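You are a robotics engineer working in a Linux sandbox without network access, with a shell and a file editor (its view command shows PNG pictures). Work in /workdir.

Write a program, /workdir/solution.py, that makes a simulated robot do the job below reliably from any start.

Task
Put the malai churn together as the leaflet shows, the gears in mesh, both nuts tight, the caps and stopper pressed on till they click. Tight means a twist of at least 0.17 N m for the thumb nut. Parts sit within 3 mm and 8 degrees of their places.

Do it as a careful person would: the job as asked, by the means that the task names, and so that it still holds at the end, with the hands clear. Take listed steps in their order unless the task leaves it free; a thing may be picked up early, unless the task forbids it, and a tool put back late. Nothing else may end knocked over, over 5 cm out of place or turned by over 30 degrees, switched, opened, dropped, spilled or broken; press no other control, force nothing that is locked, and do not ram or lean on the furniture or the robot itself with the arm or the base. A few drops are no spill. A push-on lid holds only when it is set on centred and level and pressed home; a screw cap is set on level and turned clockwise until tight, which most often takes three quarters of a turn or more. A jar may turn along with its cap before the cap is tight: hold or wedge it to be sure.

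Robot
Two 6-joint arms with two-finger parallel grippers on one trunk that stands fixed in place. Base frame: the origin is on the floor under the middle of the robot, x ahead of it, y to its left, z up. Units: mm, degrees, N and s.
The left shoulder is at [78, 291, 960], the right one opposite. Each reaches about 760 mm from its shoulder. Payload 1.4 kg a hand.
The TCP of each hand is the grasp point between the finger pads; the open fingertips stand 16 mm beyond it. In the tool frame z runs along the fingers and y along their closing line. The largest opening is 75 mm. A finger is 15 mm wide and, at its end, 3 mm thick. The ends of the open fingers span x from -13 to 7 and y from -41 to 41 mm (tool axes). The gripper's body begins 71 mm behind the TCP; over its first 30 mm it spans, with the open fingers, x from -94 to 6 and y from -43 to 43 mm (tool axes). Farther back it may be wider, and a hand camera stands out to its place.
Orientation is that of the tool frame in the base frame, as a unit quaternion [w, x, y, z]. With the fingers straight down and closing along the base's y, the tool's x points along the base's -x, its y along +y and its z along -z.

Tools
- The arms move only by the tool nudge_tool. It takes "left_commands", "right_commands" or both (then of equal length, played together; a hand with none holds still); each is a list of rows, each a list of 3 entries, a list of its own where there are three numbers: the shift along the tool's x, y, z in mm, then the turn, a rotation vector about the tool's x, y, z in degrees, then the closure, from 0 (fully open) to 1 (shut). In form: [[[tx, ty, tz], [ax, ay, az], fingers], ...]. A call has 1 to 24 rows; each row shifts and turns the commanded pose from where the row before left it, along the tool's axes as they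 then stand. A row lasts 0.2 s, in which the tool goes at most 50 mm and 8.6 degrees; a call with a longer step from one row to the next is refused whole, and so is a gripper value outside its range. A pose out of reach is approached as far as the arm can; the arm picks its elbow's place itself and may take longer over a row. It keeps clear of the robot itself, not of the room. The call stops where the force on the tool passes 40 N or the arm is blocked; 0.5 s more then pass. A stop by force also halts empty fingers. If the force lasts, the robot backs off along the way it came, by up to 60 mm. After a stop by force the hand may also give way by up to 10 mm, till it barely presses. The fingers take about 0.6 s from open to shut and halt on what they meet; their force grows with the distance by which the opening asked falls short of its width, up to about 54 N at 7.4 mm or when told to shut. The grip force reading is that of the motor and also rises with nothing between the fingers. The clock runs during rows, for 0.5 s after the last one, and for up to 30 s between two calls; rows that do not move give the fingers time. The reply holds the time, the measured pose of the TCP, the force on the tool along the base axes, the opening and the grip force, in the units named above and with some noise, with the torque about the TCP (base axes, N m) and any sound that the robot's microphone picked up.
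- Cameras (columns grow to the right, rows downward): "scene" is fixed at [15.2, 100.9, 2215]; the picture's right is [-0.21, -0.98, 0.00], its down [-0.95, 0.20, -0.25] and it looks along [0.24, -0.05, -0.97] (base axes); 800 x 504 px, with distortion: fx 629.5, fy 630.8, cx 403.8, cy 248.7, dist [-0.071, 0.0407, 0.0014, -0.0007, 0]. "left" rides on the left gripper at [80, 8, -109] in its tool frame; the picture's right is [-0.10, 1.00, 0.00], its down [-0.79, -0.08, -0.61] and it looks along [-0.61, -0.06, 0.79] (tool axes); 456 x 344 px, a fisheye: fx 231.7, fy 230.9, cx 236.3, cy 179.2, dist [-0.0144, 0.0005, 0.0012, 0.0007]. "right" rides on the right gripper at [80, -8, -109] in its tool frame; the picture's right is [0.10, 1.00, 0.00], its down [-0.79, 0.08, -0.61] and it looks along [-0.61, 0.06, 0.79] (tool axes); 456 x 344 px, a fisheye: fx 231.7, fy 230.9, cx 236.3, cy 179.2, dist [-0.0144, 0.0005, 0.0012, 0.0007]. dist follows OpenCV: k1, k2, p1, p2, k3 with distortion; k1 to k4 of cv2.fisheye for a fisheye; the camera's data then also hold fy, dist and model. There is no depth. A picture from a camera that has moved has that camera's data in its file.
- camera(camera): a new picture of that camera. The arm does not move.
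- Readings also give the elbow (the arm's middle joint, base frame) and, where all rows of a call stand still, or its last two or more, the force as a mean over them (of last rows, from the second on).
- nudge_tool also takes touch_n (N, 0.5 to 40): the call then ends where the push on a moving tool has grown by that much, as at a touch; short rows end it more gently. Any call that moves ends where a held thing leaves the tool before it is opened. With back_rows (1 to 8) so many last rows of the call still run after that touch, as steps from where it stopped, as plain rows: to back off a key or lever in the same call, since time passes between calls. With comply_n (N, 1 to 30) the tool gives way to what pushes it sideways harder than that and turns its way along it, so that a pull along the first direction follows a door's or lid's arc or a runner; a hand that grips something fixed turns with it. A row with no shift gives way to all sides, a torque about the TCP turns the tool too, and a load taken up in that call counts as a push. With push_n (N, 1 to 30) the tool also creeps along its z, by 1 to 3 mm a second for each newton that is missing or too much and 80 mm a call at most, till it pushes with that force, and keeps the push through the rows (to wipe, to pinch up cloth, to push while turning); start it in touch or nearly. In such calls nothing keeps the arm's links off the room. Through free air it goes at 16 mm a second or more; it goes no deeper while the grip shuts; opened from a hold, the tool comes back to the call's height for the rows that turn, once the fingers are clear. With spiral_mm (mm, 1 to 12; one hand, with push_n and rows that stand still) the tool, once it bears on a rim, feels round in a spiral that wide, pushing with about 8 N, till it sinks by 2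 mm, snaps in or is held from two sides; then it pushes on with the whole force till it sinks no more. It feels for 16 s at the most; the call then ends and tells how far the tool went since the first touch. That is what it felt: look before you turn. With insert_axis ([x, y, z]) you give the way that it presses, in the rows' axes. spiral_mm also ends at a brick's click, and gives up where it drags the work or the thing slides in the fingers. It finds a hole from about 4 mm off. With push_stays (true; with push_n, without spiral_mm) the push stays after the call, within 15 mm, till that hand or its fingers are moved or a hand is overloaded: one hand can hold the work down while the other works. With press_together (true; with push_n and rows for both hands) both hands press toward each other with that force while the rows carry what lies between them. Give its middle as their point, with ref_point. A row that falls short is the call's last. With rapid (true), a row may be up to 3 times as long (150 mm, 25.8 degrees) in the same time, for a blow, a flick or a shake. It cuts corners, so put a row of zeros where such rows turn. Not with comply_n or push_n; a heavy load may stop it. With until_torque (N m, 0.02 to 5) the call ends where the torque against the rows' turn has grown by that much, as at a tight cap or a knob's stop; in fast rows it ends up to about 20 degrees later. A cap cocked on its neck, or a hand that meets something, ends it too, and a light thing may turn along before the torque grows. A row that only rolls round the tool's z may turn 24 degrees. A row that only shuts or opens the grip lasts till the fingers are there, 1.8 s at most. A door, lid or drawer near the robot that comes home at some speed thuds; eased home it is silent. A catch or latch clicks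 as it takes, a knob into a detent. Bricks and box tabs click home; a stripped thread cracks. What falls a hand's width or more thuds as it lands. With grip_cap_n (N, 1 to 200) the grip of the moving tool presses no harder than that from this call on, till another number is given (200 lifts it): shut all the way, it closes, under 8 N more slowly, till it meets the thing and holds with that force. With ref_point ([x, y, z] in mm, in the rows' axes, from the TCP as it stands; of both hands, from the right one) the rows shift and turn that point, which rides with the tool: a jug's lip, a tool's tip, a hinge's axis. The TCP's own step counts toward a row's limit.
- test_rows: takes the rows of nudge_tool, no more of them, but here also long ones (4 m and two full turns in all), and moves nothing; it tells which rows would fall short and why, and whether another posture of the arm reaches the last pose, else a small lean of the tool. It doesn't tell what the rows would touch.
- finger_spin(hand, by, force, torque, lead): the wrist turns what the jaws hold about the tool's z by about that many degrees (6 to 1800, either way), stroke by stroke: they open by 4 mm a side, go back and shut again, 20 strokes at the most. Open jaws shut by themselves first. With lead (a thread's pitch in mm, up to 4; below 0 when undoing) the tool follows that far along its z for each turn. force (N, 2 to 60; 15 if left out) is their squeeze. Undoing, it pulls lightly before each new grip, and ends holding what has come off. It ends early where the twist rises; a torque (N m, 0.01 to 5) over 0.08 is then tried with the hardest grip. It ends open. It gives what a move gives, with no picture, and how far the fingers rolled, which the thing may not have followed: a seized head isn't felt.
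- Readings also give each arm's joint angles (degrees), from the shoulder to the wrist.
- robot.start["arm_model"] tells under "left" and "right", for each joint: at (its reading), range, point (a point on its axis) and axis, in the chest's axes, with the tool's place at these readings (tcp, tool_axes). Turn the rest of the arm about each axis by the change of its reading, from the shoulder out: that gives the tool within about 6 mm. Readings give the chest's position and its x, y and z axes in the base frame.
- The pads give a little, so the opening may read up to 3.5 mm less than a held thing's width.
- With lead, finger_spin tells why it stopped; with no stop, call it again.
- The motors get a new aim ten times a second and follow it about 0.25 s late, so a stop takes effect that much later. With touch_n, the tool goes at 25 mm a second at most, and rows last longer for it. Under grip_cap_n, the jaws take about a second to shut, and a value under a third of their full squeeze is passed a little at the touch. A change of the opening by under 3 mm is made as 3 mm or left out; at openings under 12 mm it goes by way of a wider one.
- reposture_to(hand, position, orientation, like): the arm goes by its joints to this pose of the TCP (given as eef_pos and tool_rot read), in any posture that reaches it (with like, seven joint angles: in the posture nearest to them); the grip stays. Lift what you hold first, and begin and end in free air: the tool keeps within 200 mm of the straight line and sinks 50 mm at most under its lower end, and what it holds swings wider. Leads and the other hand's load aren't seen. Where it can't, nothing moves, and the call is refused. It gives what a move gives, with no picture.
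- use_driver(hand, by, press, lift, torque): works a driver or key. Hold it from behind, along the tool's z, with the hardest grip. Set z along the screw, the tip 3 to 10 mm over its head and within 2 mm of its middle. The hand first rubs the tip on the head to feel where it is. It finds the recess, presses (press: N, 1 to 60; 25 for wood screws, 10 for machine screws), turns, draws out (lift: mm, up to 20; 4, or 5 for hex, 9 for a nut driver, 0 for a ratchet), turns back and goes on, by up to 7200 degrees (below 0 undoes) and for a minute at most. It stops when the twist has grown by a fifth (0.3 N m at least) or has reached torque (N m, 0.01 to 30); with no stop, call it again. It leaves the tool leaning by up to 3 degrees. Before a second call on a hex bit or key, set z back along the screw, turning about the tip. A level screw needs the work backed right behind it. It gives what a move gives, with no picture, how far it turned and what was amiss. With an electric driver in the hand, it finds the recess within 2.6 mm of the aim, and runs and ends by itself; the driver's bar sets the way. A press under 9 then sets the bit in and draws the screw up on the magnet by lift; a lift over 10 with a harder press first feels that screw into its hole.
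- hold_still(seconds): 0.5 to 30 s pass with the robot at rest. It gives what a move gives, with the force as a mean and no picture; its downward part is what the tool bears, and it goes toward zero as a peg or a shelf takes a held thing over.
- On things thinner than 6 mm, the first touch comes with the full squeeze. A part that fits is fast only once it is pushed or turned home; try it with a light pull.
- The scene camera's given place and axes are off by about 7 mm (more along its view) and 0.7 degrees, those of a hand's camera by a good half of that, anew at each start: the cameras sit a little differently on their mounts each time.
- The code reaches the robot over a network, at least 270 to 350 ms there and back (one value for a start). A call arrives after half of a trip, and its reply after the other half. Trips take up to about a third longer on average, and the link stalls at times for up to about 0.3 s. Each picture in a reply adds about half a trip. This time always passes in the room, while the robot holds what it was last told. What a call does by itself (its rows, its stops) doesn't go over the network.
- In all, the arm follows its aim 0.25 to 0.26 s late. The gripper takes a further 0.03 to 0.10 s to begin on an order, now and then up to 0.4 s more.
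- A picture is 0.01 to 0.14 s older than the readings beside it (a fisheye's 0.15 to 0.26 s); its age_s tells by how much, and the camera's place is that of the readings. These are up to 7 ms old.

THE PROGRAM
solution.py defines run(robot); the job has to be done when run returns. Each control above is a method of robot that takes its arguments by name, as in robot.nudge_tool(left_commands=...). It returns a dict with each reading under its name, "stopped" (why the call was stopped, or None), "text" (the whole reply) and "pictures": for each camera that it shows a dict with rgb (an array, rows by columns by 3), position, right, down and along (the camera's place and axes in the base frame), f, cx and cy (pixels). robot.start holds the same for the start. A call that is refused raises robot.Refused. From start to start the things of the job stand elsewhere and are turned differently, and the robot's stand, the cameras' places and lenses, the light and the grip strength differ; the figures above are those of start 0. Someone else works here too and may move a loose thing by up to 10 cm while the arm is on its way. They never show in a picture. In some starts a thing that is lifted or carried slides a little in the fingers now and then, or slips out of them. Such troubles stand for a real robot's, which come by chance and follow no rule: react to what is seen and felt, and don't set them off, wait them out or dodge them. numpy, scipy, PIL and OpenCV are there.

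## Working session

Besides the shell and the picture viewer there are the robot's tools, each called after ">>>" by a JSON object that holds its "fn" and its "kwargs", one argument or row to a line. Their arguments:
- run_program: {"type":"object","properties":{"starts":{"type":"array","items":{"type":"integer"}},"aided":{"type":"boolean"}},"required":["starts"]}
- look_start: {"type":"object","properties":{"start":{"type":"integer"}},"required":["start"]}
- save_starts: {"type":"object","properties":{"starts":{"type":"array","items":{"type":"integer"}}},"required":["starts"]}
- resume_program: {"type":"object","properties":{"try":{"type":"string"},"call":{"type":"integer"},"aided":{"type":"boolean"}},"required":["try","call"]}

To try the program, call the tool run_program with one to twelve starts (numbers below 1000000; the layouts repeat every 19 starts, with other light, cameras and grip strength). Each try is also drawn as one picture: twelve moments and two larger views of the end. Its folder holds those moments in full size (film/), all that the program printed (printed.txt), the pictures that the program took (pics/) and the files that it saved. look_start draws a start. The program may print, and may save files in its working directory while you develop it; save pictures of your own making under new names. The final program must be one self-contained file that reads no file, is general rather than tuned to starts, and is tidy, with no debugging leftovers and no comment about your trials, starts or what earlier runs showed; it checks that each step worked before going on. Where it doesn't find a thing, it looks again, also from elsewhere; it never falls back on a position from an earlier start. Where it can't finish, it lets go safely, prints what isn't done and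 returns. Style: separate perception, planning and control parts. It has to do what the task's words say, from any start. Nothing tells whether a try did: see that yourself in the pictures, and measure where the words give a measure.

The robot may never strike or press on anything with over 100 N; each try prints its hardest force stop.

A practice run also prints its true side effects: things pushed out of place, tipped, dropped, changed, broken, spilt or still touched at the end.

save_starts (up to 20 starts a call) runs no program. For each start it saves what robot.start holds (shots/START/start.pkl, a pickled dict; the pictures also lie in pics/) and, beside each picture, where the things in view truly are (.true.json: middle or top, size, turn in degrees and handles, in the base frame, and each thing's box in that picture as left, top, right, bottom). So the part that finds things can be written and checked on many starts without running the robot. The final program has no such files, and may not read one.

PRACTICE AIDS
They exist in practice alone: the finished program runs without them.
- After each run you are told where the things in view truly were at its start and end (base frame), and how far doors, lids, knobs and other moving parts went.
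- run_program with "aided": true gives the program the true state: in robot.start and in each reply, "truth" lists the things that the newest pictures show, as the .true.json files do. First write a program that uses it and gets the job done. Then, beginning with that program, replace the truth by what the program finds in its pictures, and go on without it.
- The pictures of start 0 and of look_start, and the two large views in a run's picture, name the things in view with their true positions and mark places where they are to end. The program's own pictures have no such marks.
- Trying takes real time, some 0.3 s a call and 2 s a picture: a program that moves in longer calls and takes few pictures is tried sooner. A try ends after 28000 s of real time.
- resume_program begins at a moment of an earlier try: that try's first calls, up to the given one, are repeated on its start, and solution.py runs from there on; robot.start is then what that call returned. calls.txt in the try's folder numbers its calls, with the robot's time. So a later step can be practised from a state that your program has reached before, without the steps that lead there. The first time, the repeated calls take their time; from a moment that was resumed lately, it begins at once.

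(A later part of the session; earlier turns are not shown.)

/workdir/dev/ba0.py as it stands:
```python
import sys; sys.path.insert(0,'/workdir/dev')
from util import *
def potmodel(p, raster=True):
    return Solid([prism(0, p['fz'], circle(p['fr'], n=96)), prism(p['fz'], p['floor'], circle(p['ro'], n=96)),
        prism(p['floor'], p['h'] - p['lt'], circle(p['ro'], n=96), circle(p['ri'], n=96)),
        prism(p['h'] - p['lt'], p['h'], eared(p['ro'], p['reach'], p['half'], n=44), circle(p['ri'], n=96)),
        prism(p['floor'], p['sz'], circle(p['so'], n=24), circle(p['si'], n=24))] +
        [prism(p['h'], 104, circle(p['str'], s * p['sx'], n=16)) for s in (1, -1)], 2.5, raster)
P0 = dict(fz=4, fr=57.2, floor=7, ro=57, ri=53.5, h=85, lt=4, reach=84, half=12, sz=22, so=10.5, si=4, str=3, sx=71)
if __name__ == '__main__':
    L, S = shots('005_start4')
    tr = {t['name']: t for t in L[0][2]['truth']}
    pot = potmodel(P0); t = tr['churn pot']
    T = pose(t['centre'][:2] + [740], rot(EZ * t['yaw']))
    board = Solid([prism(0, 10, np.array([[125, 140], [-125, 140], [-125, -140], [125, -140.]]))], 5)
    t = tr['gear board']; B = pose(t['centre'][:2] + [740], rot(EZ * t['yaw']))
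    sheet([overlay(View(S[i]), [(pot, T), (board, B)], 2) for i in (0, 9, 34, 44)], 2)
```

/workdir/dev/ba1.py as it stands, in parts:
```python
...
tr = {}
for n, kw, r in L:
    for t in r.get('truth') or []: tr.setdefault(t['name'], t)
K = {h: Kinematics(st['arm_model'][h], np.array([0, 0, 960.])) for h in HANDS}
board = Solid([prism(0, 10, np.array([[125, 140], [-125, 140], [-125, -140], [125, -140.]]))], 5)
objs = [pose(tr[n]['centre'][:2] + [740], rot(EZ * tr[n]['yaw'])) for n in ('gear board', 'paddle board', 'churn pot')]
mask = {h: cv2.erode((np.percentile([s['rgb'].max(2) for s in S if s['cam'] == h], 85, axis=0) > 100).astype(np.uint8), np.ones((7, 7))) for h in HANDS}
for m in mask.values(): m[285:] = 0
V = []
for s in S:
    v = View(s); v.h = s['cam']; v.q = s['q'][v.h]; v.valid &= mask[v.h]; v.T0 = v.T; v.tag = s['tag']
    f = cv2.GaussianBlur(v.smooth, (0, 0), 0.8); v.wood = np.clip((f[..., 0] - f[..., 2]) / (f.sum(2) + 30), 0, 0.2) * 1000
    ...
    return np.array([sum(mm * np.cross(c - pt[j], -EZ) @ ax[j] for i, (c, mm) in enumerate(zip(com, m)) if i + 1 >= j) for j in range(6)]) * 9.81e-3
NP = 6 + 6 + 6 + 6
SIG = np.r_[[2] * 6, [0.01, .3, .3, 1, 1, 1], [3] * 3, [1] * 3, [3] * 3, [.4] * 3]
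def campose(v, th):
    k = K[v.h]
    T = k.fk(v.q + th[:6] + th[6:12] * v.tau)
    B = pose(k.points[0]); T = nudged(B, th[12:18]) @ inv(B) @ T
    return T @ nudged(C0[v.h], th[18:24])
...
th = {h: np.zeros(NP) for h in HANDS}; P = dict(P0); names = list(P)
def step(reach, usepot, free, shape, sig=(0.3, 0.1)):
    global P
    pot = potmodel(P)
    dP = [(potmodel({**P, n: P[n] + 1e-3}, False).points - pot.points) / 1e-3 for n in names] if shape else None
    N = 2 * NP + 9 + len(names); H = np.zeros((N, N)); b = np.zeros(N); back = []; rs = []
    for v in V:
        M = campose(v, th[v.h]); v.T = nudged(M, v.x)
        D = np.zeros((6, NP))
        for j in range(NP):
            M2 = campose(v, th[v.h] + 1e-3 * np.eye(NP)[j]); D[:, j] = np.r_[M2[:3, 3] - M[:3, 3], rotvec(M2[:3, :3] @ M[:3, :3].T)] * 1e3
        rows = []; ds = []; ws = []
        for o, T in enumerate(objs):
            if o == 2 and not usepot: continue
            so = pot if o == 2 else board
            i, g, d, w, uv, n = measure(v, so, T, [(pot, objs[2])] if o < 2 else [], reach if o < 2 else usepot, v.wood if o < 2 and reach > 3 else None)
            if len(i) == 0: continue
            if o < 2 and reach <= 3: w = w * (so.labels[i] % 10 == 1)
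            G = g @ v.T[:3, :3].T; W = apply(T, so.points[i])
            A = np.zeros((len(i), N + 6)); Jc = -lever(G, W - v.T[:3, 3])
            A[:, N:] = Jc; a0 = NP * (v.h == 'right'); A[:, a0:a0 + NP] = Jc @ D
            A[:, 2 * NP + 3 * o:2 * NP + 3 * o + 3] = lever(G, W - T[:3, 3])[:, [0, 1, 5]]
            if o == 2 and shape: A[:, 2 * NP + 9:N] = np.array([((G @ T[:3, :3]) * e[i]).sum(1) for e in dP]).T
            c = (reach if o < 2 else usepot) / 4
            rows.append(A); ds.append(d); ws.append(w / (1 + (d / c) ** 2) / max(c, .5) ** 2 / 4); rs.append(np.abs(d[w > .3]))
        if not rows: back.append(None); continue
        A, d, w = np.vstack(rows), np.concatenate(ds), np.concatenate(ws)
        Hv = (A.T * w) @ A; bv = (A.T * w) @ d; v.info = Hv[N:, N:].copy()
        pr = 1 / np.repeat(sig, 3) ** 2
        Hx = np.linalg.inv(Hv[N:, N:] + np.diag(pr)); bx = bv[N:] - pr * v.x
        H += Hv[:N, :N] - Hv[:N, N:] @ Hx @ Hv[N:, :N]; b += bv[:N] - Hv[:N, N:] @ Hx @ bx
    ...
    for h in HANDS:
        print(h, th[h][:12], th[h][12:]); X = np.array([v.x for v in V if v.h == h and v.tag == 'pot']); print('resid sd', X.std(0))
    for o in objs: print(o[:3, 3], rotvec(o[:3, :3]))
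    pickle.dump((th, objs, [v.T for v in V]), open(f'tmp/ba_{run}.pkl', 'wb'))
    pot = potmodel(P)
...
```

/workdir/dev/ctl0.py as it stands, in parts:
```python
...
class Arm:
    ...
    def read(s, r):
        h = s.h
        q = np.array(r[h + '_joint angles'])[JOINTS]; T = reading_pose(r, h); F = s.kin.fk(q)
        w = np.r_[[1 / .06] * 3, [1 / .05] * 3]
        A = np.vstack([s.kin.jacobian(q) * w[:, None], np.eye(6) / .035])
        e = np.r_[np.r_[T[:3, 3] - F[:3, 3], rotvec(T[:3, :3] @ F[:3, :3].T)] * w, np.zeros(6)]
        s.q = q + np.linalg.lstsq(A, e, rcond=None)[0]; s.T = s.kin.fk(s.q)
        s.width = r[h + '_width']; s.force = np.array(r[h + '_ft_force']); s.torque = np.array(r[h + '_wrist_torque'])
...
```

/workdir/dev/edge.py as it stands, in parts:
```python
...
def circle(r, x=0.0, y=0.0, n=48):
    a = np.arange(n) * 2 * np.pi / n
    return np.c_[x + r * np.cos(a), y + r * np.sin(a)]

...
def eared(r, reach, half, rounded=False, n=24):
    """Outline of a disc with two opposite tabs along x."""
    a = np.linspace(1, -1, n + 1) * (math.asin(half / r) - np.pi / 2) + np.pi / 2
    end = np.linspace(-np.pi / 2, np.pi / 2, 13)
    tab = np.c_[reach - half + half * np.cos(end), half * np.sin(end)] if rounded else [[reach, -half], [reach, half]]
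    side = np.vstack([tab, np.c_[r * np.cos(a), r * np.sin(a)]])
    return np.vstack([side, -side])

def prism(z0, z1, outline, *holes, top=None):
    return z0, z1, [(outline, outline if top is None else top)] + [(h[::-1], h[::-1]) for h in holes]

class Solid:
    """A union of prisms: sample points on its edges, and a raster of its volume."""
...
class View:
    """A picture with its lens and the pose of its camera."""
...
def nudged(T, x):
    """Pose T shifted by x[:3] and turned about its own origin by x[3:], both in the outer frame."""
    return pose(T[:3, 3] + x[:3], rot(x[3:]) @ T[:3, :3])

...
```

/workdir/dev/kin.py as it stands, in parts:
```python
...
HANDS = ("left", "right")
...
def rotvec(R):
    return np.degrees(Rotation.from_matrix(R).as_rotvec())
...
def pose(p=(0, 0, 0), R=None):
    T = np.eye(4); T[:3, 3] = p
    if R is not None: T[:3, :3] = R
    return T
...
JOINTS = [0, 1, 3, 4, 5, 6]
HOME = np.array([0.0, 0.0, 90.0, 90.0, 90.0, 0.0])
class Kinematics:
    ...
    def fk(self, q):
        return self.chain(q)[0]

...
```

View /workdir/tmp/a.png

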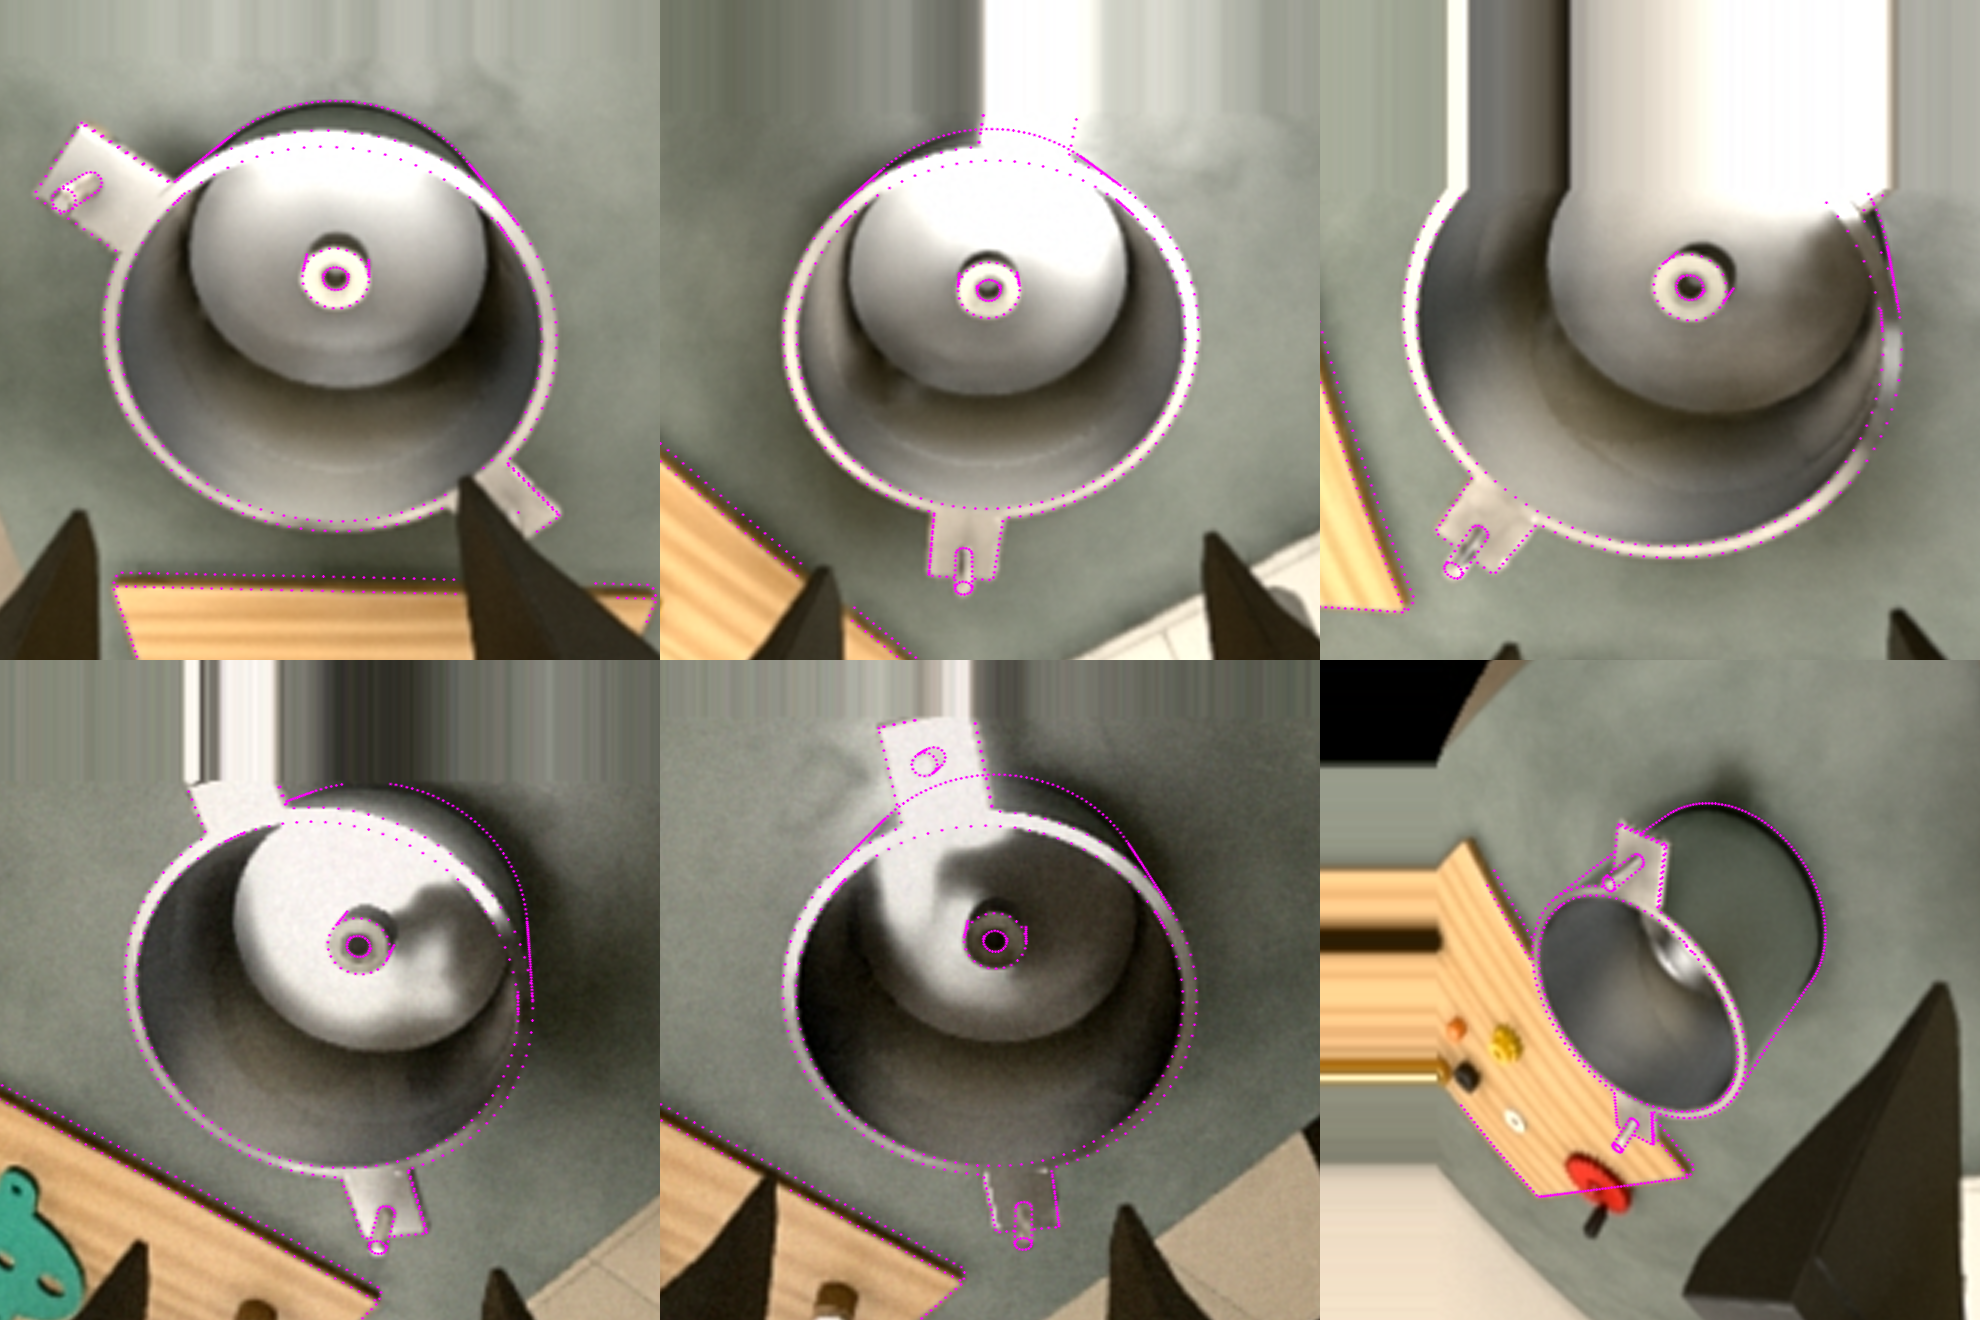

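```bash
cd /workdir && python3 - <<'EOF'
s=open('dev/ba0.py').read()
a=s.index('def potmodel'); b=s.index("if __name__")
s=s[:a]+'''def potmodel(p, raster=True):
    return Solid([prism(0, p['floor'], circle(p['fr'], n=96)),
        prism(p['floor'], p['h'] - 3, circle(p['fr'], n=96), circle(p['rf'], n=96)),
        prism(p['h'] - 3, p['h'], eared(p['ro'], p['reach'], p['half'], n=44), circle(p['ri'], n=96)),
        prism(p['floor'], p['sz'], circle(p['so'], n=24), circle(p['si'], n=24))] +
        [prism(p['h'], p['top'], circle(p['str'], s * p['sx'], n=16)) for s in (1, -1)], 2.5, raster)
P0 = dict(fr=57, floor=7, ro=58.2, ri=54.4, rf=54.5, h=86.8, reach=84, half=11.1, sz=26.5, so=10.9, si=4.1, str=2.8, sx=73.4, top=104)
'''+s[b:]
open('dev/ba0.py','w').write(s)
s=open('dev/ba1.py').read()
s=s.replace("for s in S:\n    v = View(s);","""sl = []
for n, kw, r in L:
    if 'qcmd' in r: qc = r['qcmd']
    if n == 'camera': sl.append(qc[kw['camera']] - r['q'][kw['camera']])
for s, e in zip(S, sl):
    v = View(s); v.slack = np.clip(e / np.array([0.38, 1.25, 1.0, 1.1, 1.08, 0.75]), -1, 1);""")
s=s.replace("NP = 6 + 6 + 6 + 6","NP = 24 + 6 + 6 + 12 + 12 + 12\nEXTRA = [float(x) for x in sys.argv[2].split(',')] if len(sys.argv) > 2 else [0]*5")
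s=s.replace("[3] * 3, [.4] * 3]","[3] * 3, [.4] * 3, [.3 * EXTRA[0] + 1e-6] * 6, [.3 * EXTRA[1] + 1e-6] * 6, [2 * EXTRA[2] + 1e-6] * 12, [.5 * EXTRA[3] + 1e-6] * 12, [.5 * EXTRA[4] + 1e-6] * 12]")
s=s.replace("    T = k.fk(v.q + th[:6] + th[6:12] * v.tau)\n","""    dq = th[:6] + th[6:12] * v.tau + th[24:30] * v.slack + th[30:36] * np.tanh(v.tau / .05) + th[48:54] * np.sin(np.radians(v.q - HOME)) + th[54:60] * (np.cos(np.radians(v.q - HOME)) - 1)
    k2 = K2[v.h]; k2.points = k.points.copy(); k2.points[2:] += th[36:48].reshape(4, 3); k2.axes = k.axes.copy(); k2.axes[2:] += np.radians(np.cross(th[60:72].reshape(4, 3), k.axes[2:]))
    T = k2.fk(v.q + dq)
""")
s=s.replace("def campose(","import copy; K2 = copy.deepcopy(K)\ndef campose(")
s=s.replace("print(h, th[h][:12], th[h][12:]);","print(h, th[h][:12], th[h][12:24], *[th[h][a:b] for (a, b), e in zip(((24,30),(30,36),(36,48),(48,60),(60,72)), EXTRA) if e]);")
s=s.replace("    for o in objs: print(o[:3, 3], rotvec(o[:3, :3]))\n","")
open('dev/ba1.py','w').write(s)
EOF
export OMP_NUM_THREADS=1; for e in 1,0,0,0,0 1,1,0,0,0 1,1,1,1,1; do echo == $e; (python3 dev/ba1.py 005_start15 $e | tail -5 > tmp/o1) & (python3 dev/ba1.py 005_start4 $e | tail -5 > tmp/o2) ; wait; cat tmp/o1 tmp/o2; done
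```

```text
== 1,0,0,0,0
{'fr': 56.65, 'floor': 4.57, 'ro': 57.98, 'ri': 54.22, 'rf': 53.7, 'h': 87.71, 'reach': 83.49, 'half': 10.95, 'sz': 27.46, 'so': 10.75, 'si': 4.13, 'str': 2.54, 'sx': 73.2, 'top': 105.8}
left [-0.2   0.19  0.03 -0.29 -0.63 -1.98  0.    0.07  0.    0.28  0.38 -0.  ] [-1.36 -0.75  2.52  0.25 -1.18  0.05 -0.55  2.22 -2.53  0.56  0.22 -0.01] [-0.17 -0.09 -0.02  0.   -0.15  0.05]
resid sd [0.38 0.36 0.26 0.07 0.08 0.09]
right [-0.12 -0.27  0.23 -0.48 -0.04 -2.41  0.    0.08  0.06  0.34  0.26 -0.  ] [-0.1   2.86  1.   -0.05 -1.02 -0.03  1.04  1.62 -3.41 -0.29  0.12 -0.16] [-0.19 -0.08 -0.03  0.03 -0.13  0.04]
resid sd [0.39 0.41 0.3  0.08 0.11 0.1 ]
{'fr': 55.51, 'floor': 3.94, 'ro': 58.24, 'ri': 54.51, 'rf': 53.93, 'h': 87.71, 'reach': 83.9, 'half': 10.82, 'sz': 27.2, 'so': 10.8, 'si': 4.16, 'str': 2.56, 'sx': 73.46, 'top': 106.19}
left [-0.51  0.19 -0.18 -1.47 -1.85 -1.45  0.    0.06  0.06  0.15 -0.04 -0.  ] [-4.79  0.55  0.65  0.07 -0.99  0.13 -8.31  0.65  4.61 -0.35  0.11  0.01] [-0.19 -0.08 -0.02 -0.04 -0.14  0.04]
resid sd [0.53 0.37 0.32 0.08 0.11 0.09]
right [-0.15 -0.69  0.41 -2.11 -1.35 -0.16  0.    0.06  0.03  0.26  0.25  0.  ] [-7.65 -1.96  0.12 -0.03 -0.87 -0.04  4.51  3.7   0.5  -0.34 -0.06 -0.16] [-0.2  -0.09 -0.11 -0.03 -0.14  0.  ]
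resid sd [0.45 0.64 0.53 0.1  0.11 0.1 ]
== 1,1,0,0,0
{'fr': 56.63, 'floor': 4.57, 'ro': 57.98, 'ri': 54.21, 'rf': 53.71, 'h': 87.72, 'reach': 83.48, 'half': 10.95, 'sz': 27.48, 'so': 10.75, 'si': 4.13, 'str': 2.54, 'sx': 73.19, 'top': 105.81}
left [-0.2   0.2   0.03 -0.28 -0.63 -1.98  0.    0.07  0.01  0.3   0.2  -0.  ] [-1.39 -0.77  2.61  0.25 -1.18  0.05 -0.57  2.23 -2.45  0.56  0.19 -0.01] [-0.17 -0.1  -0.02  0.01 -0.13  0.05] [ 0.    0.    0.   -0.01  0.07 -0.  ]
resid sd [0.38 0.36 0.26 0.07 0.08 0.08]
right [-0.12 -0.25  0.21 -0.47 -0.03 -2.41  0.    0.08  0.06  0.34  0.11 -0.  ] [-0.1   2.86  1.06 -0.04 -1.03 -0.03  1.04  1.62 -3.35 -0.29  0.12 -0.16] [-0.19 -0.08 -0.03  0.03 -0.11  0.04] [ 0.   -0.01  0.   -0.01  0.06 -0.  ]
resid sd [0.39 0.4  0.29 0.08 0.11 0.1 ]
{'fr': 55.51, 'floor': 3.97, 'ro': 58.24, 'ri': 54.51, 'rf': 53.92, 'h': 87.71, 'reach': 83.9, 'half': 10.82, 'sz': 27.2, 'so': 10.8, 'si': 4.16, 'str': 2.55, 'sx': 73.46, 'top': 106.2}
left [-0.51  0.2  -0.18 -1.48 -1.85 -1.45  0.    0.06  0.06  0.16 -0.04 -0.  ] [-4.8   0.57  0.67  0.07 -1.    0.13 -8.3   0.66  4.62 -0.35  0.11  0.01] [-0.19 -0.08 -0.02 -0.04 -0.15  0.04] [ 0.    0.   -0.    0.01 -0.   -0.  ]
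resid sd [0.54 0.37 0.32 0.08 0.11 0.09]
right [-0.14 -0.71  0.42 -2.07 -1.35 -0.16  0.    0.07  0.03  0.26  0.02  0.  ] [-7.65 -1.99  0.2  -0.03 -0.86 -0.04  4.51  3.69  0.59 -0.34 -0.07 -0.16] [-0.2  -0.09 -0.11 -0.03 -0.12  0.  ] [ 0.   -0.02  0.01 -0.05  0.08  0.  ]
resid sd [0.45 0.64 0.53 0.09 0.1  0.11]
== 1,1,1,1,1
{'fr': 56.51, 'floor': 4.83, 'ro': 57.96, 'ri': 54.21, 'rf': 53.62, 'h': 87.8, 'reach': 83.46, 'half': 10.94, 'sz': 27.54, 'so': 10.75, 'si': 4.12, 'str': 2.53, 'sx': 73.17, 'top': 105.89}
left [-0.26  0.08 -0.42  0.38 -0.92 -1.9   0.    0.09 -0.01  0.29  0.16 -0.  ] [-1.58 -0.03  0.98  0.24 -1.19  0.06 -0.77  2.32 -1.59  0.27  0.09 -0.02] [-0.18 -0.1  -0.03 -0.   -0.13  0.05] [ 0.    0.   -0.01  0.01  0.06 -0.  ] [-0.6  -0.    0.96 -0.06  0.   -0.19  0.    0.11 -0.16  0.42  0.18  0.  ] [ 0.09  0.02  0.11 -0.   -0.1  -0.02 -0.12  0.   -0.06  0.01  0.01  0.02] [ 0.04  0.    0.04  0.1   0.    0.03  0.   -0.01  0.02  0.29 -0.1   0.  ]
resid sd [0.35 0.37 0.27 0.07 0.09 0.07]
right [-0.1  -0.34 -0.08 -0.17 -0.2  -2.37  0.    0.09  0.07  0.37  0.08 -0.  ] [-0.21  2.52  1.14 -0.04 -1.04 -0.03  0.72  1.34 -2.47 -0.11  0.01 -0.15] [-0.19 -0.09 -0.05  0.02 -0.11  0.05] [ 0.   -0.01 -0.   -0.01  0.06 -0.  ] [-0.63  0.    0.36  0.45 -0.   -0.51  0.   -0.38 -0.47  0.45 -0.42  0.  ] [ 0.03 -0.   -0.   -0.04 -0.04 -0.01 -0.08  0.02 -0.06  0.06  0.   -0.12] [-0.02  0.   -0.01 -0.07  0.    0.    0.   -0.08  0.03 -0.17 -0.1   0.  ]
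resid sd [0.37 0.36 0.3  0.08 0.11 0.09]
{'fr': 55.52, 'floor': 3.85, 'ro': 58.23, 'ri': 54.51, 'rf': 53.98, 'h': 87.78, 'reach': 83.88, 'half': 10.82, 'sz': 27.23, 'so': 10.8, 'si': 4.17, 'str': 2.56, 'sx': 73.46, 'top': 106.24}
left [-0.48  0.29 -0.16 -1.4  -1.62 -1.35  0.    0.07 -0.02  0.19 -0.01 -0.  ] [-4.22  0.83  0.32  0.11 -0.97  0.12 -6.31  0.66  4.16 -0.11  0.16  0.01] [-0.18 -0.08 -0.03 -0.03 -0.14  0.04] [ 0.    0.01 -0.    0.02  0.01 -0.  ] [-0.62  0.    0.87 -0.14  0.    0.55  0.    0.26  1.18 -1.95  0.1   0.  ] [ 0.12 -0.01  0.08 -0.09  0.01 -0.02 -0.02  0.03  0.07 -0.02 -0.    0.01] [-0.05  0.   -0.01  0.    0.    0.01  0.    0.08  0.04 -0.28  0.05  0.  ]
resid sd [0.49 0.33 0.35 0.08 0.1  0.09]
right [-0.27 -0.75  0.49 -1.84 -1.54 -0.09  0.    0.08 -0.    0.3   0.03 -0.  ] [-7.02 -1.28  0.29 -0.06 -0.98 -0.07  4.26  3.09  0.3  -0.13 -0.08 -0.13] [-0.2  -0.07 -0.11 -0.03 -0.13 -0.02] [ 0.   -0.02  0.01 -0.04  0.07 -0.  ] [ 0.12  0.   -0.71  1.14 -0.   -1.04 -0.   -0.17  0.54  0.37 -1.25  0.  ] [ 0.32  0.07  0.05  0.16 -0.02  0.17 -0.02  0.25  0.17  0.03  0.01  0.  ] [ 0.04  0.    0.19 -0.14  0.    0.07  0.   -0.14 -0.05 -0.15 -0.04  0.  ]
resid sd [0.42 0.53 0.64 0.09 0.1  0.09]
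```

```bash
cd /workdir && python3 - <<'EOF'
s=open('dev/ba1.py').read()
s=s.replace("NP = 24 + 6 + 6 + 12 + 12 + 12\n","NP = 24 + 6 + 6\n")
s=s.replace(", [.3 * EXTRA[1] + 1e-6] * 6, [2 * EXTRA[2] + 1e-6] * 12, [.5 * EXTRA[3] + 1e-6] * 12, [.5 * EXTRA[4] + 1e-6] * 12]",", np.array([3, 3, 3, 3, 3, .5]) * EXTRA[1] + 1e-6]")
a=s.index(" + th[30:36] * np.tanh"); b=s.index("    B = pose(k.points[0])")
s=s[:a]+"\n    T = k.fk(v.q + dq)\n"+s[b:]
s=s.replace("M = campose(v, th[v.h]); v.T = nudged(M, v.x)","M = campose(v, th[v.h]); v.T = nudged(M, v.x); e = th[v.h][30:]; v.f = np.array([231.7, 230.9]) + e[:2]; v.c = np.array([236.3, 179.2]) + e[2:4]; v.dist = np.array([-0.0144 + e[4] / 231, 0.0005, 0.0012, 0.0007])")
s=s.replace("            if o == 2 and shape:","            e = (uv - v.c) / v.f; A[:, a0 + 30:a0 + 36] = np.c_[n * e, n, (n * e).sum(1) * (e * e).sum(1), np.ones(len(i)) * (o < 2)]\n            if o < 2: d = d - th[v.h][35]\n            if o == 2 and shape:")
s=s.replace("(30,36),(36,48),(48,60),(60,72))","(30,36))")
# true backlash state
s=s.replace("""sl = []
for n, kw, r in L:
""","""sl = []; play = {h: np.zeros(6) for h in HANDS}; last = {}
for n, kw, r in L:
    if 'left_joint angles' in r:
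        for h in HANDS:
            q = np.array(r[h + '_joint angles'])[JOINTS]; play[h] = np.clip(play[h] + (q - last.get(h, q)) / 0.2, -1, 1); last[h] = q
""")
s=s.replace("sl.append(qc[kw['camera']] - r['q'][kw['camera']])","sl.append(qc[kw['camera']] - r['q'][kw['camera']] if EXTRA[0] == 1 else play[kw['camera']] * np.array([0.38, 1.25, 1.0, 1.1, 1.08, 0.75]))")
open('dev/ba1.py','w').write(s)
EOF
export OMP_NUM_THREADS=1; for e in 1,1 1.1,1; do echo == $e; (python3 dev/ba1.py 005_start15 $e | tail -5 > tmp/o1) & (python3 dev/ba1.py 005_start4 $e | tail -5 > tmp/o2) ; wait; cat tmp/o1 tmp/o2; done
```

```text
== 1,1
== 1.1,1Traceback (most recent call last):
  File "/workdir/dev/ba1.py", line 20, in <module>
    if n == 'camera': sl.append(qc[kw['camera']] - r['q'][kw['camera']] if EXTRA[0] == 1 else play[kw['camera']] * np.array([0.38, 1.25, 1.0, 1.1, 1.08, 0.75]))
                                                                           ^^^^^
NameError: name 'EXTRA' is not defined
Traceback (most recent call last):
  File "/workdir/dev/ba1.py", line 20, in <module>
    if n == 'camera': sl.append(qc[kw['camera']] - r['q'][kw['camera']] if EXTRA[0] == 1 else play[kw['camera']] * np.array([0.38, 1.25, 1.0, 1.1, 1.08, 0.75]))
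                                                                           ^^^^^
NameError: name 'EXTRA' is not defined
Traceback (most recent call last):
  File "/workdir/dev/ba1.py", line 20, in <module>
    if n == 'camera': sl.append(qc[kw['camera']] - r['q'][kw['camera']] if EXTRA[0] == 1 else play[kw['camera']] * np.array([0.38, 1.25, 1.0, 1.1, 1.08, 0.75]))
                                                                           ^^^^^
NameError: name 'EXTRA' is not defined
Traceback (most recent call last):
  File "/workdir/dev/ba1.py", line 20, in <module>
    if n == 'camera': sl.append(qc[kw['camera']] - r['q'][kw['camera']] if EXTRA[0] == 1 else play[kw['camera']] * np.array([0.38, 1.25, 1.0, 1.1, 1.08, 0.75]))
                                                                           ^^^^^
NameError: name 'EXTRA' is not defined
```

```bash
cd /workdir; ls -la . dev runs; wc -l dev/*.py
```

```text
.:
total 48
drwxr-xr-x  8 agent agent 4096 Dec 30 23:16 .
drwxr-xr-x 22 root  root  4096 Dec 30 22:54 ..
drwxr-xr-x  2 agent agent 4096 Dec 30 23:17 dev
drwxr-xr-x  2 agent agent 4096 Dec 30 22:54 pics
drwxr-xr-x 11 agent agent 4096 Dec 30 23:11 runs
drwxr-xr-x 21 agent agent 4096 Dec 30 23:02 shots
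-rw-r--r--  1 agent agent 8917 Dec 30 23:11 solution.py
drwxr-xr-x  3 agent agent 4096 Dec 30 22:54 start0
drwxr-xr-x  2 agent agent 4096 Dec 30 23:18 tmp

dev:
total 64
drwxr-xr-x 2 agent agent 4096 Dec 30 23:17 .
drwxr-xr-x 8 agent agent 4096 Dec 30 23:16 ..
-rw-r--r-- 1 agent agent 2501 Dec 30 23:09 a2.py
-rw-r--r-- 1 agent agent 1146 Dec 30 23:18 ba0.py
-rw-r--r-- 1 agent agent 6332 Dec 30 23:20 ba1.py
-rw-r--r-- 1 agent agent 1651 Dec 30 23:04 base0.py
-rw-r--r-- 1 agent agent 3635 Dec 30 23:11 ctl0.py
-rw-r--r-- 1 agent agent 9791 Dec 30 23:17 edge.py
-rw-r--r-- 1 agent agent 3446 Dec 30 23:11 kin.py
-rw-r--r-- 1 agent agent 1287 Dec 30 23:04 p1.py
-rw-r--r-- 1 agent agent 1921 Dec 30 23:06 p2.py
-rw-r--r-- 1 agent agent 1836 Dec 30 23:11 p3.py
-rw-r--r-- 1 agent agent 2120 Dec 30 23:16 util.py

runs:
total 44
drwxr-xr-x 11 agent agent 4096 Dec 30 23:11 .
drwxr-xr-x  8 agent agent 4096 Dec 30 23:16 ..
drwxr-xr-x  3 agent agent 4096 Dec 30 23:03 002_start12
drwxr-xr-x  4 agent agent 4096 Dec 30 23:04 003_start4
drwxr-xr-x  4 agent agent 4096 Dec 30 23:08 004_start12
drwxr-xr-x  4 agent agent 4096 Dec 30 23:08 004_start16
drwxr-xr-x  4 agent agent 4096 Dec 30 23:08 004_start23
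drwxr-xr-x  4 agent agent 4096 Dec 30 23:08 004_start4
drwxr-xr-x  4 agent agent 4096 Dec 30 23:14 005_start15
drwxr-xr-x  4 agent agent 4096 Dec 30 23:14 005_start23
drwxr-xr-x  4 agent agent 4096 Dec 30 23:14 005_start4
   59 dev/a2.py
   17 dev/ba0.py
   95 dev/ba1.py
   38 dev/base0.py
   67 dev/ctl0.py
  182 dev/edge.py
   79 dev/kin.py
   24 dev/p1.py
   43 dev/p2.py
   37 dev/p3.py
   35 dev/util.py
  676 total
```

```bash
cd /workdir; cat dev/kin.py dev/ctl0.py
```

```text
import math, time, pickle
import numpy as np
import cv2
from scipy.spatial.transform import Rotation
from scipy.optimize import least_squares

EX, EY, EZ = np.eye(3)
DOWN = np.diag([-1.0, 1.0, -1.0])
HANDS = ("left", "right")

def rot(v):
    return cv2.Rodrigues(np.radians(np.asarray(v, float)))[0]
def rotvec(R):
    return np.degrees(Rotation.from_matrix(R).as_rotvec())
def unit(v):
    return np.asarray(v, float) / max(np.linalg.norm(v), 1e-12)
def wrap(a, period=360.0):
    return (a + period / 2) % period - period / 2
def pose(p=(0, 0, 0), R=None):
    T = np.eye(4); T[:3, 3] = p
    if R is not None: T[:3, :3] = R
    return T
def inv(T):
    return pose(-T[:3, :3].T @ T[:3, 3], T[:3, :3].T)
def apply(T, P):
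    return np.asarray(P, float) @ T[:3, :3].T + T[:3, 3]
def reading_pose(r, h):
    w, x, y, z = r[h + "_tool_rot"]
    return pose(r[h + "_eef_pos"], Rotation.from_quat([x, y, z, w]).as_matrix())
def down(yaw=0.0, pitch=0.0):
    return rot(EZ * yaw) @ rot(-EY * pitch) @ DOWN

JOINTS = [0, 1, 3, 4, 5, 6]
HOME = np.array([0.0, 0.0, 90.0, 90.0, 90.0, 0.0])

class Kinematics:
    def __init__(self, model, chest):
        self.limits = np.array(model["range"])[JOINTS]
        self.ref = np.array(model["at"])[JOINTS]
        self.axes = np.array([unit(model["axis"][i]) for i in JOINTS])
        self.points = np.array(model["point"])[JOINTS] + chest
        self.tool = pose(np.array(model["tcp"]) + chest, Rotation.from_matrix(np.array(model["tool_axes"]).T).as_matrix())
        self.tool, axes, self.points = self.chain(HOME)
        self.axes, self.ref = np.round(axes), HOME
        self.signs = self.axes.sum(1)
        self.wrist = np.array([self.points[5, 0], self.points[0, 1], self.points[4, 2]])

    def chain(self, q):
        T = np.eye(4); axes, points = [], []
        for a, p, angle in zip(self.axes, self.points, np.asarray(q) - self.ref):
            axes.append(T[:3, :3] @ a); points.append(apply(T, p))
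            R = rot(a * angle)
            T = T @ pose(p - R @ p, R)
        return T @ self.tool, np.array(axes), np.array(points)

    def fk(self, q):
        return self.chain(q)[0]

    def jacobian(self, q):
        T, axes, points = self.chain(q)
        return np.vstack([np.radians(np.cross(axes, T[:3, 3] - points)).T, axes.T])

    def ik(self, T, margin=3.0):
        M = T @ inv(self.tool)
        w = apply(M, self.wrist) - self.points[0]
        azimuth = math.atan2(w[1], w[0])
        R = rot(-EZ * math.degrees(azimuth)) @ M[:3, :3]
        pitch, side, roll = math.atan2(R[0, 2], R[2, 2]), -math.asin(np.clip(R[1, 2], -1, 1)), math.atan2(R[1, 0], R[1, 1])
        flat = lambda v: complex(v[0], -v[2])
        upper, fore = flat(self.points[2] - self.points[1]), flat(self.points[3] - self.points[2])
        reach = (complex(math.hypot(w[0], w[1]), -w[2]) - flat(self.points[1] - self.points[0])
                 - flat(self.wrist - self.points[3]) * np.exp(1j * pitch))
        c = (abs(reach) ** 2 - abs(upper) ** 2 - abs(fore) ** 2) / (2 * abs(upper) * abs(fore))
        if abs(c) > 0.95:
            return None
        elbow = math.acos(c) - np.angle(fore / upper)
        shoulder = np.angle(reach / (upper + fore * np.exp(1j * elbow)))
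        q = HOME + self.signs * wrap(np.degrees([azimuth, shoulder, elbow, pitch - shoulder - elbow, side, roll]))
        return q if np.all(q > self.limits[:, 0] + margin) and np.all(q < self.limits[:, 1] - margin) else None
LOG = []
FRICTION = np.array([0.38, 1.25, 1.0, 1.1, 1.08, 0.75])
SAG = np.array([0.0, -0.17, -0.17, -0.05, 0.0, 0.0])
class Arm:
    def __init__(s, bot, h):
        s.bot, s.h = bot, h
        st = bot.robot.start
        s.kin = Kinematics(st['arm_model'][h], np.array([0, 0, 960.]))
        s.read(st); s.cmd = s.q.copy(); s.closure = 0.0
    def read(s, r):
        h = s.h
        q = np.array(r[h + '_joint angles'])[JOINTS]; T = reading_pose(r, h); F = s.kin.fk(q)
        w = np.r_[[1 / .06] * 3, [1 / .05] * 3]
        A = np.vstack([s.kin.jacobian(q) * w[:, None], np.eye(6) / .035])
        e = np.r_[np.r_[T[:3, 3] - F[:3, 3], rotvec(T[:3, :3] @ F[:3, :3].T)] * w, np.zeros(6)]
        s.q = q + np.linalg.lstsq(A, e, rcond=None)[0]; s.T = s.kin.fk(s.q)
        s.width = r[h + '_width']; s.force = np.array(r[h + '_ft_force']); s.torque = np.array(r[h + '_wrist_torque'])
    def send(s, cmds, still=0, **kw):
        rows = []; T0 = s.kin.fk(s.cmd); qs = []
        for q in cmds:
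            T = s.kin.fk(q); D = inv(T0) @ T
            n = max(1, math.ceil(np.linalg.norm(D[:3, 3]) / 45), math.ceil(np.linalg.norm(rotvec(D[:3, :3])) / 8))
            q0 = qs[-1] if qs else s.cmd
            for i in range(1, n + 1):
                qi = q0 + (q - q0) * i / n; T = s.kin.fk(qi); D = inv(T0) @ T; T0 = T
                rows.append([D[:3, 3].tolist(), rotvec(D[:3, :3]).tolist(), s.closure]); qs.append(qi)
        rows += [[[0, 0, 0], [0, 0, 0], s.closure]] * still; qs += [qs[-1] if qs else s.cmd] * still
        for i in range(0, len(rows), 24):
            r = s.bot.call('nudge_tool', **{s.h + '_commands': rows[i:i + 24]}, **kw)
            s.cmd = qs[min(i + 23, len(qs) - 1)].copy()
            r['qcmd'] = {a.h: a.cmd.copy() for a in s.bot.arms.values()}
            if r['stopped']:
                print('STOPPED', s.h, r['stopped']); s.cmd = s.q.copy(); break
        return r
    def follow(s, qs, still=1, **kw):
        slack = s.cmd - s.q - SAG; cmds = []; prev = s.q
        for q in qs:
            slack = np.clip(slack + 12 * (q - prev), -FRICTION, FRICTION); prev = q
            cmds.append(q + slack + SAG)
        return s.send(cmds, still, **kw)
    def line(s, T, step=35, ang=7.5, **kw):
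        d = T[:3, 3] - s.T[:3, 3]; w = rotvec(s.T[:3, :3].T @ T[:3, :3])
        n = max(2, math.ceil(np.linalg.norm(d) / step), math.ceil(np.linalg.norm(w) / ang))
        qs = [s.kin.ik(pose(s.T[:3, 3] + d * i / n, s.T[:3, :3] @ rot(w * i / n)), 0) for i in range(1, n + 1)]
        if any(q is None for q in qs): return s.joint(s.kin.ik(T, 0))
        return s.follow(qs, **kw)
    def joint(s, q, **kw):
        D = inv(s.T) @ s.kin.fk(q)
        n = max(2, math.ceil(np.linalg.norm(D[:3, 3]) / 35), math.ceil(np.abs(q - s.q).max() / 7))
        return s.follow([s.q + (q - s.q) * i / n for i in range(1, n + 1)], **kw)
    def grip(s, width, rows=1, **kw):
        s.closure = float(np.clip(1 - width / 75, 0, 1)); return s.send([], rows, **kw)
    def look(s, tag=None):
        r = s.bot.call('camera', camera=s.h); r['tag'] = tag
        r['q'] = {a.h: a.q.copy() for a in s.bot.arms.values()}; r['width'] = {a.h: a.width for a in s.bot.arms.values()}
        return r['pictures'][s.h]
class Bot:
    def __init__(s, robot):
        s.robot = robot; LOG.append(('start', {}, robot.start))
        s.arms = {h: Arm(s, h) for h in HANDS}
    def call(s, name, **kw):
        r = getattr(s.robot, name)(**kw); LOG.append((name, kw, r))
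        if 'left_eef_pos' in r:
            for a in s.arms.values(): a.read(r)
        return r
    def save(s):
        pickle.dump(LOG, open('log.pkl', 'wb'))
```

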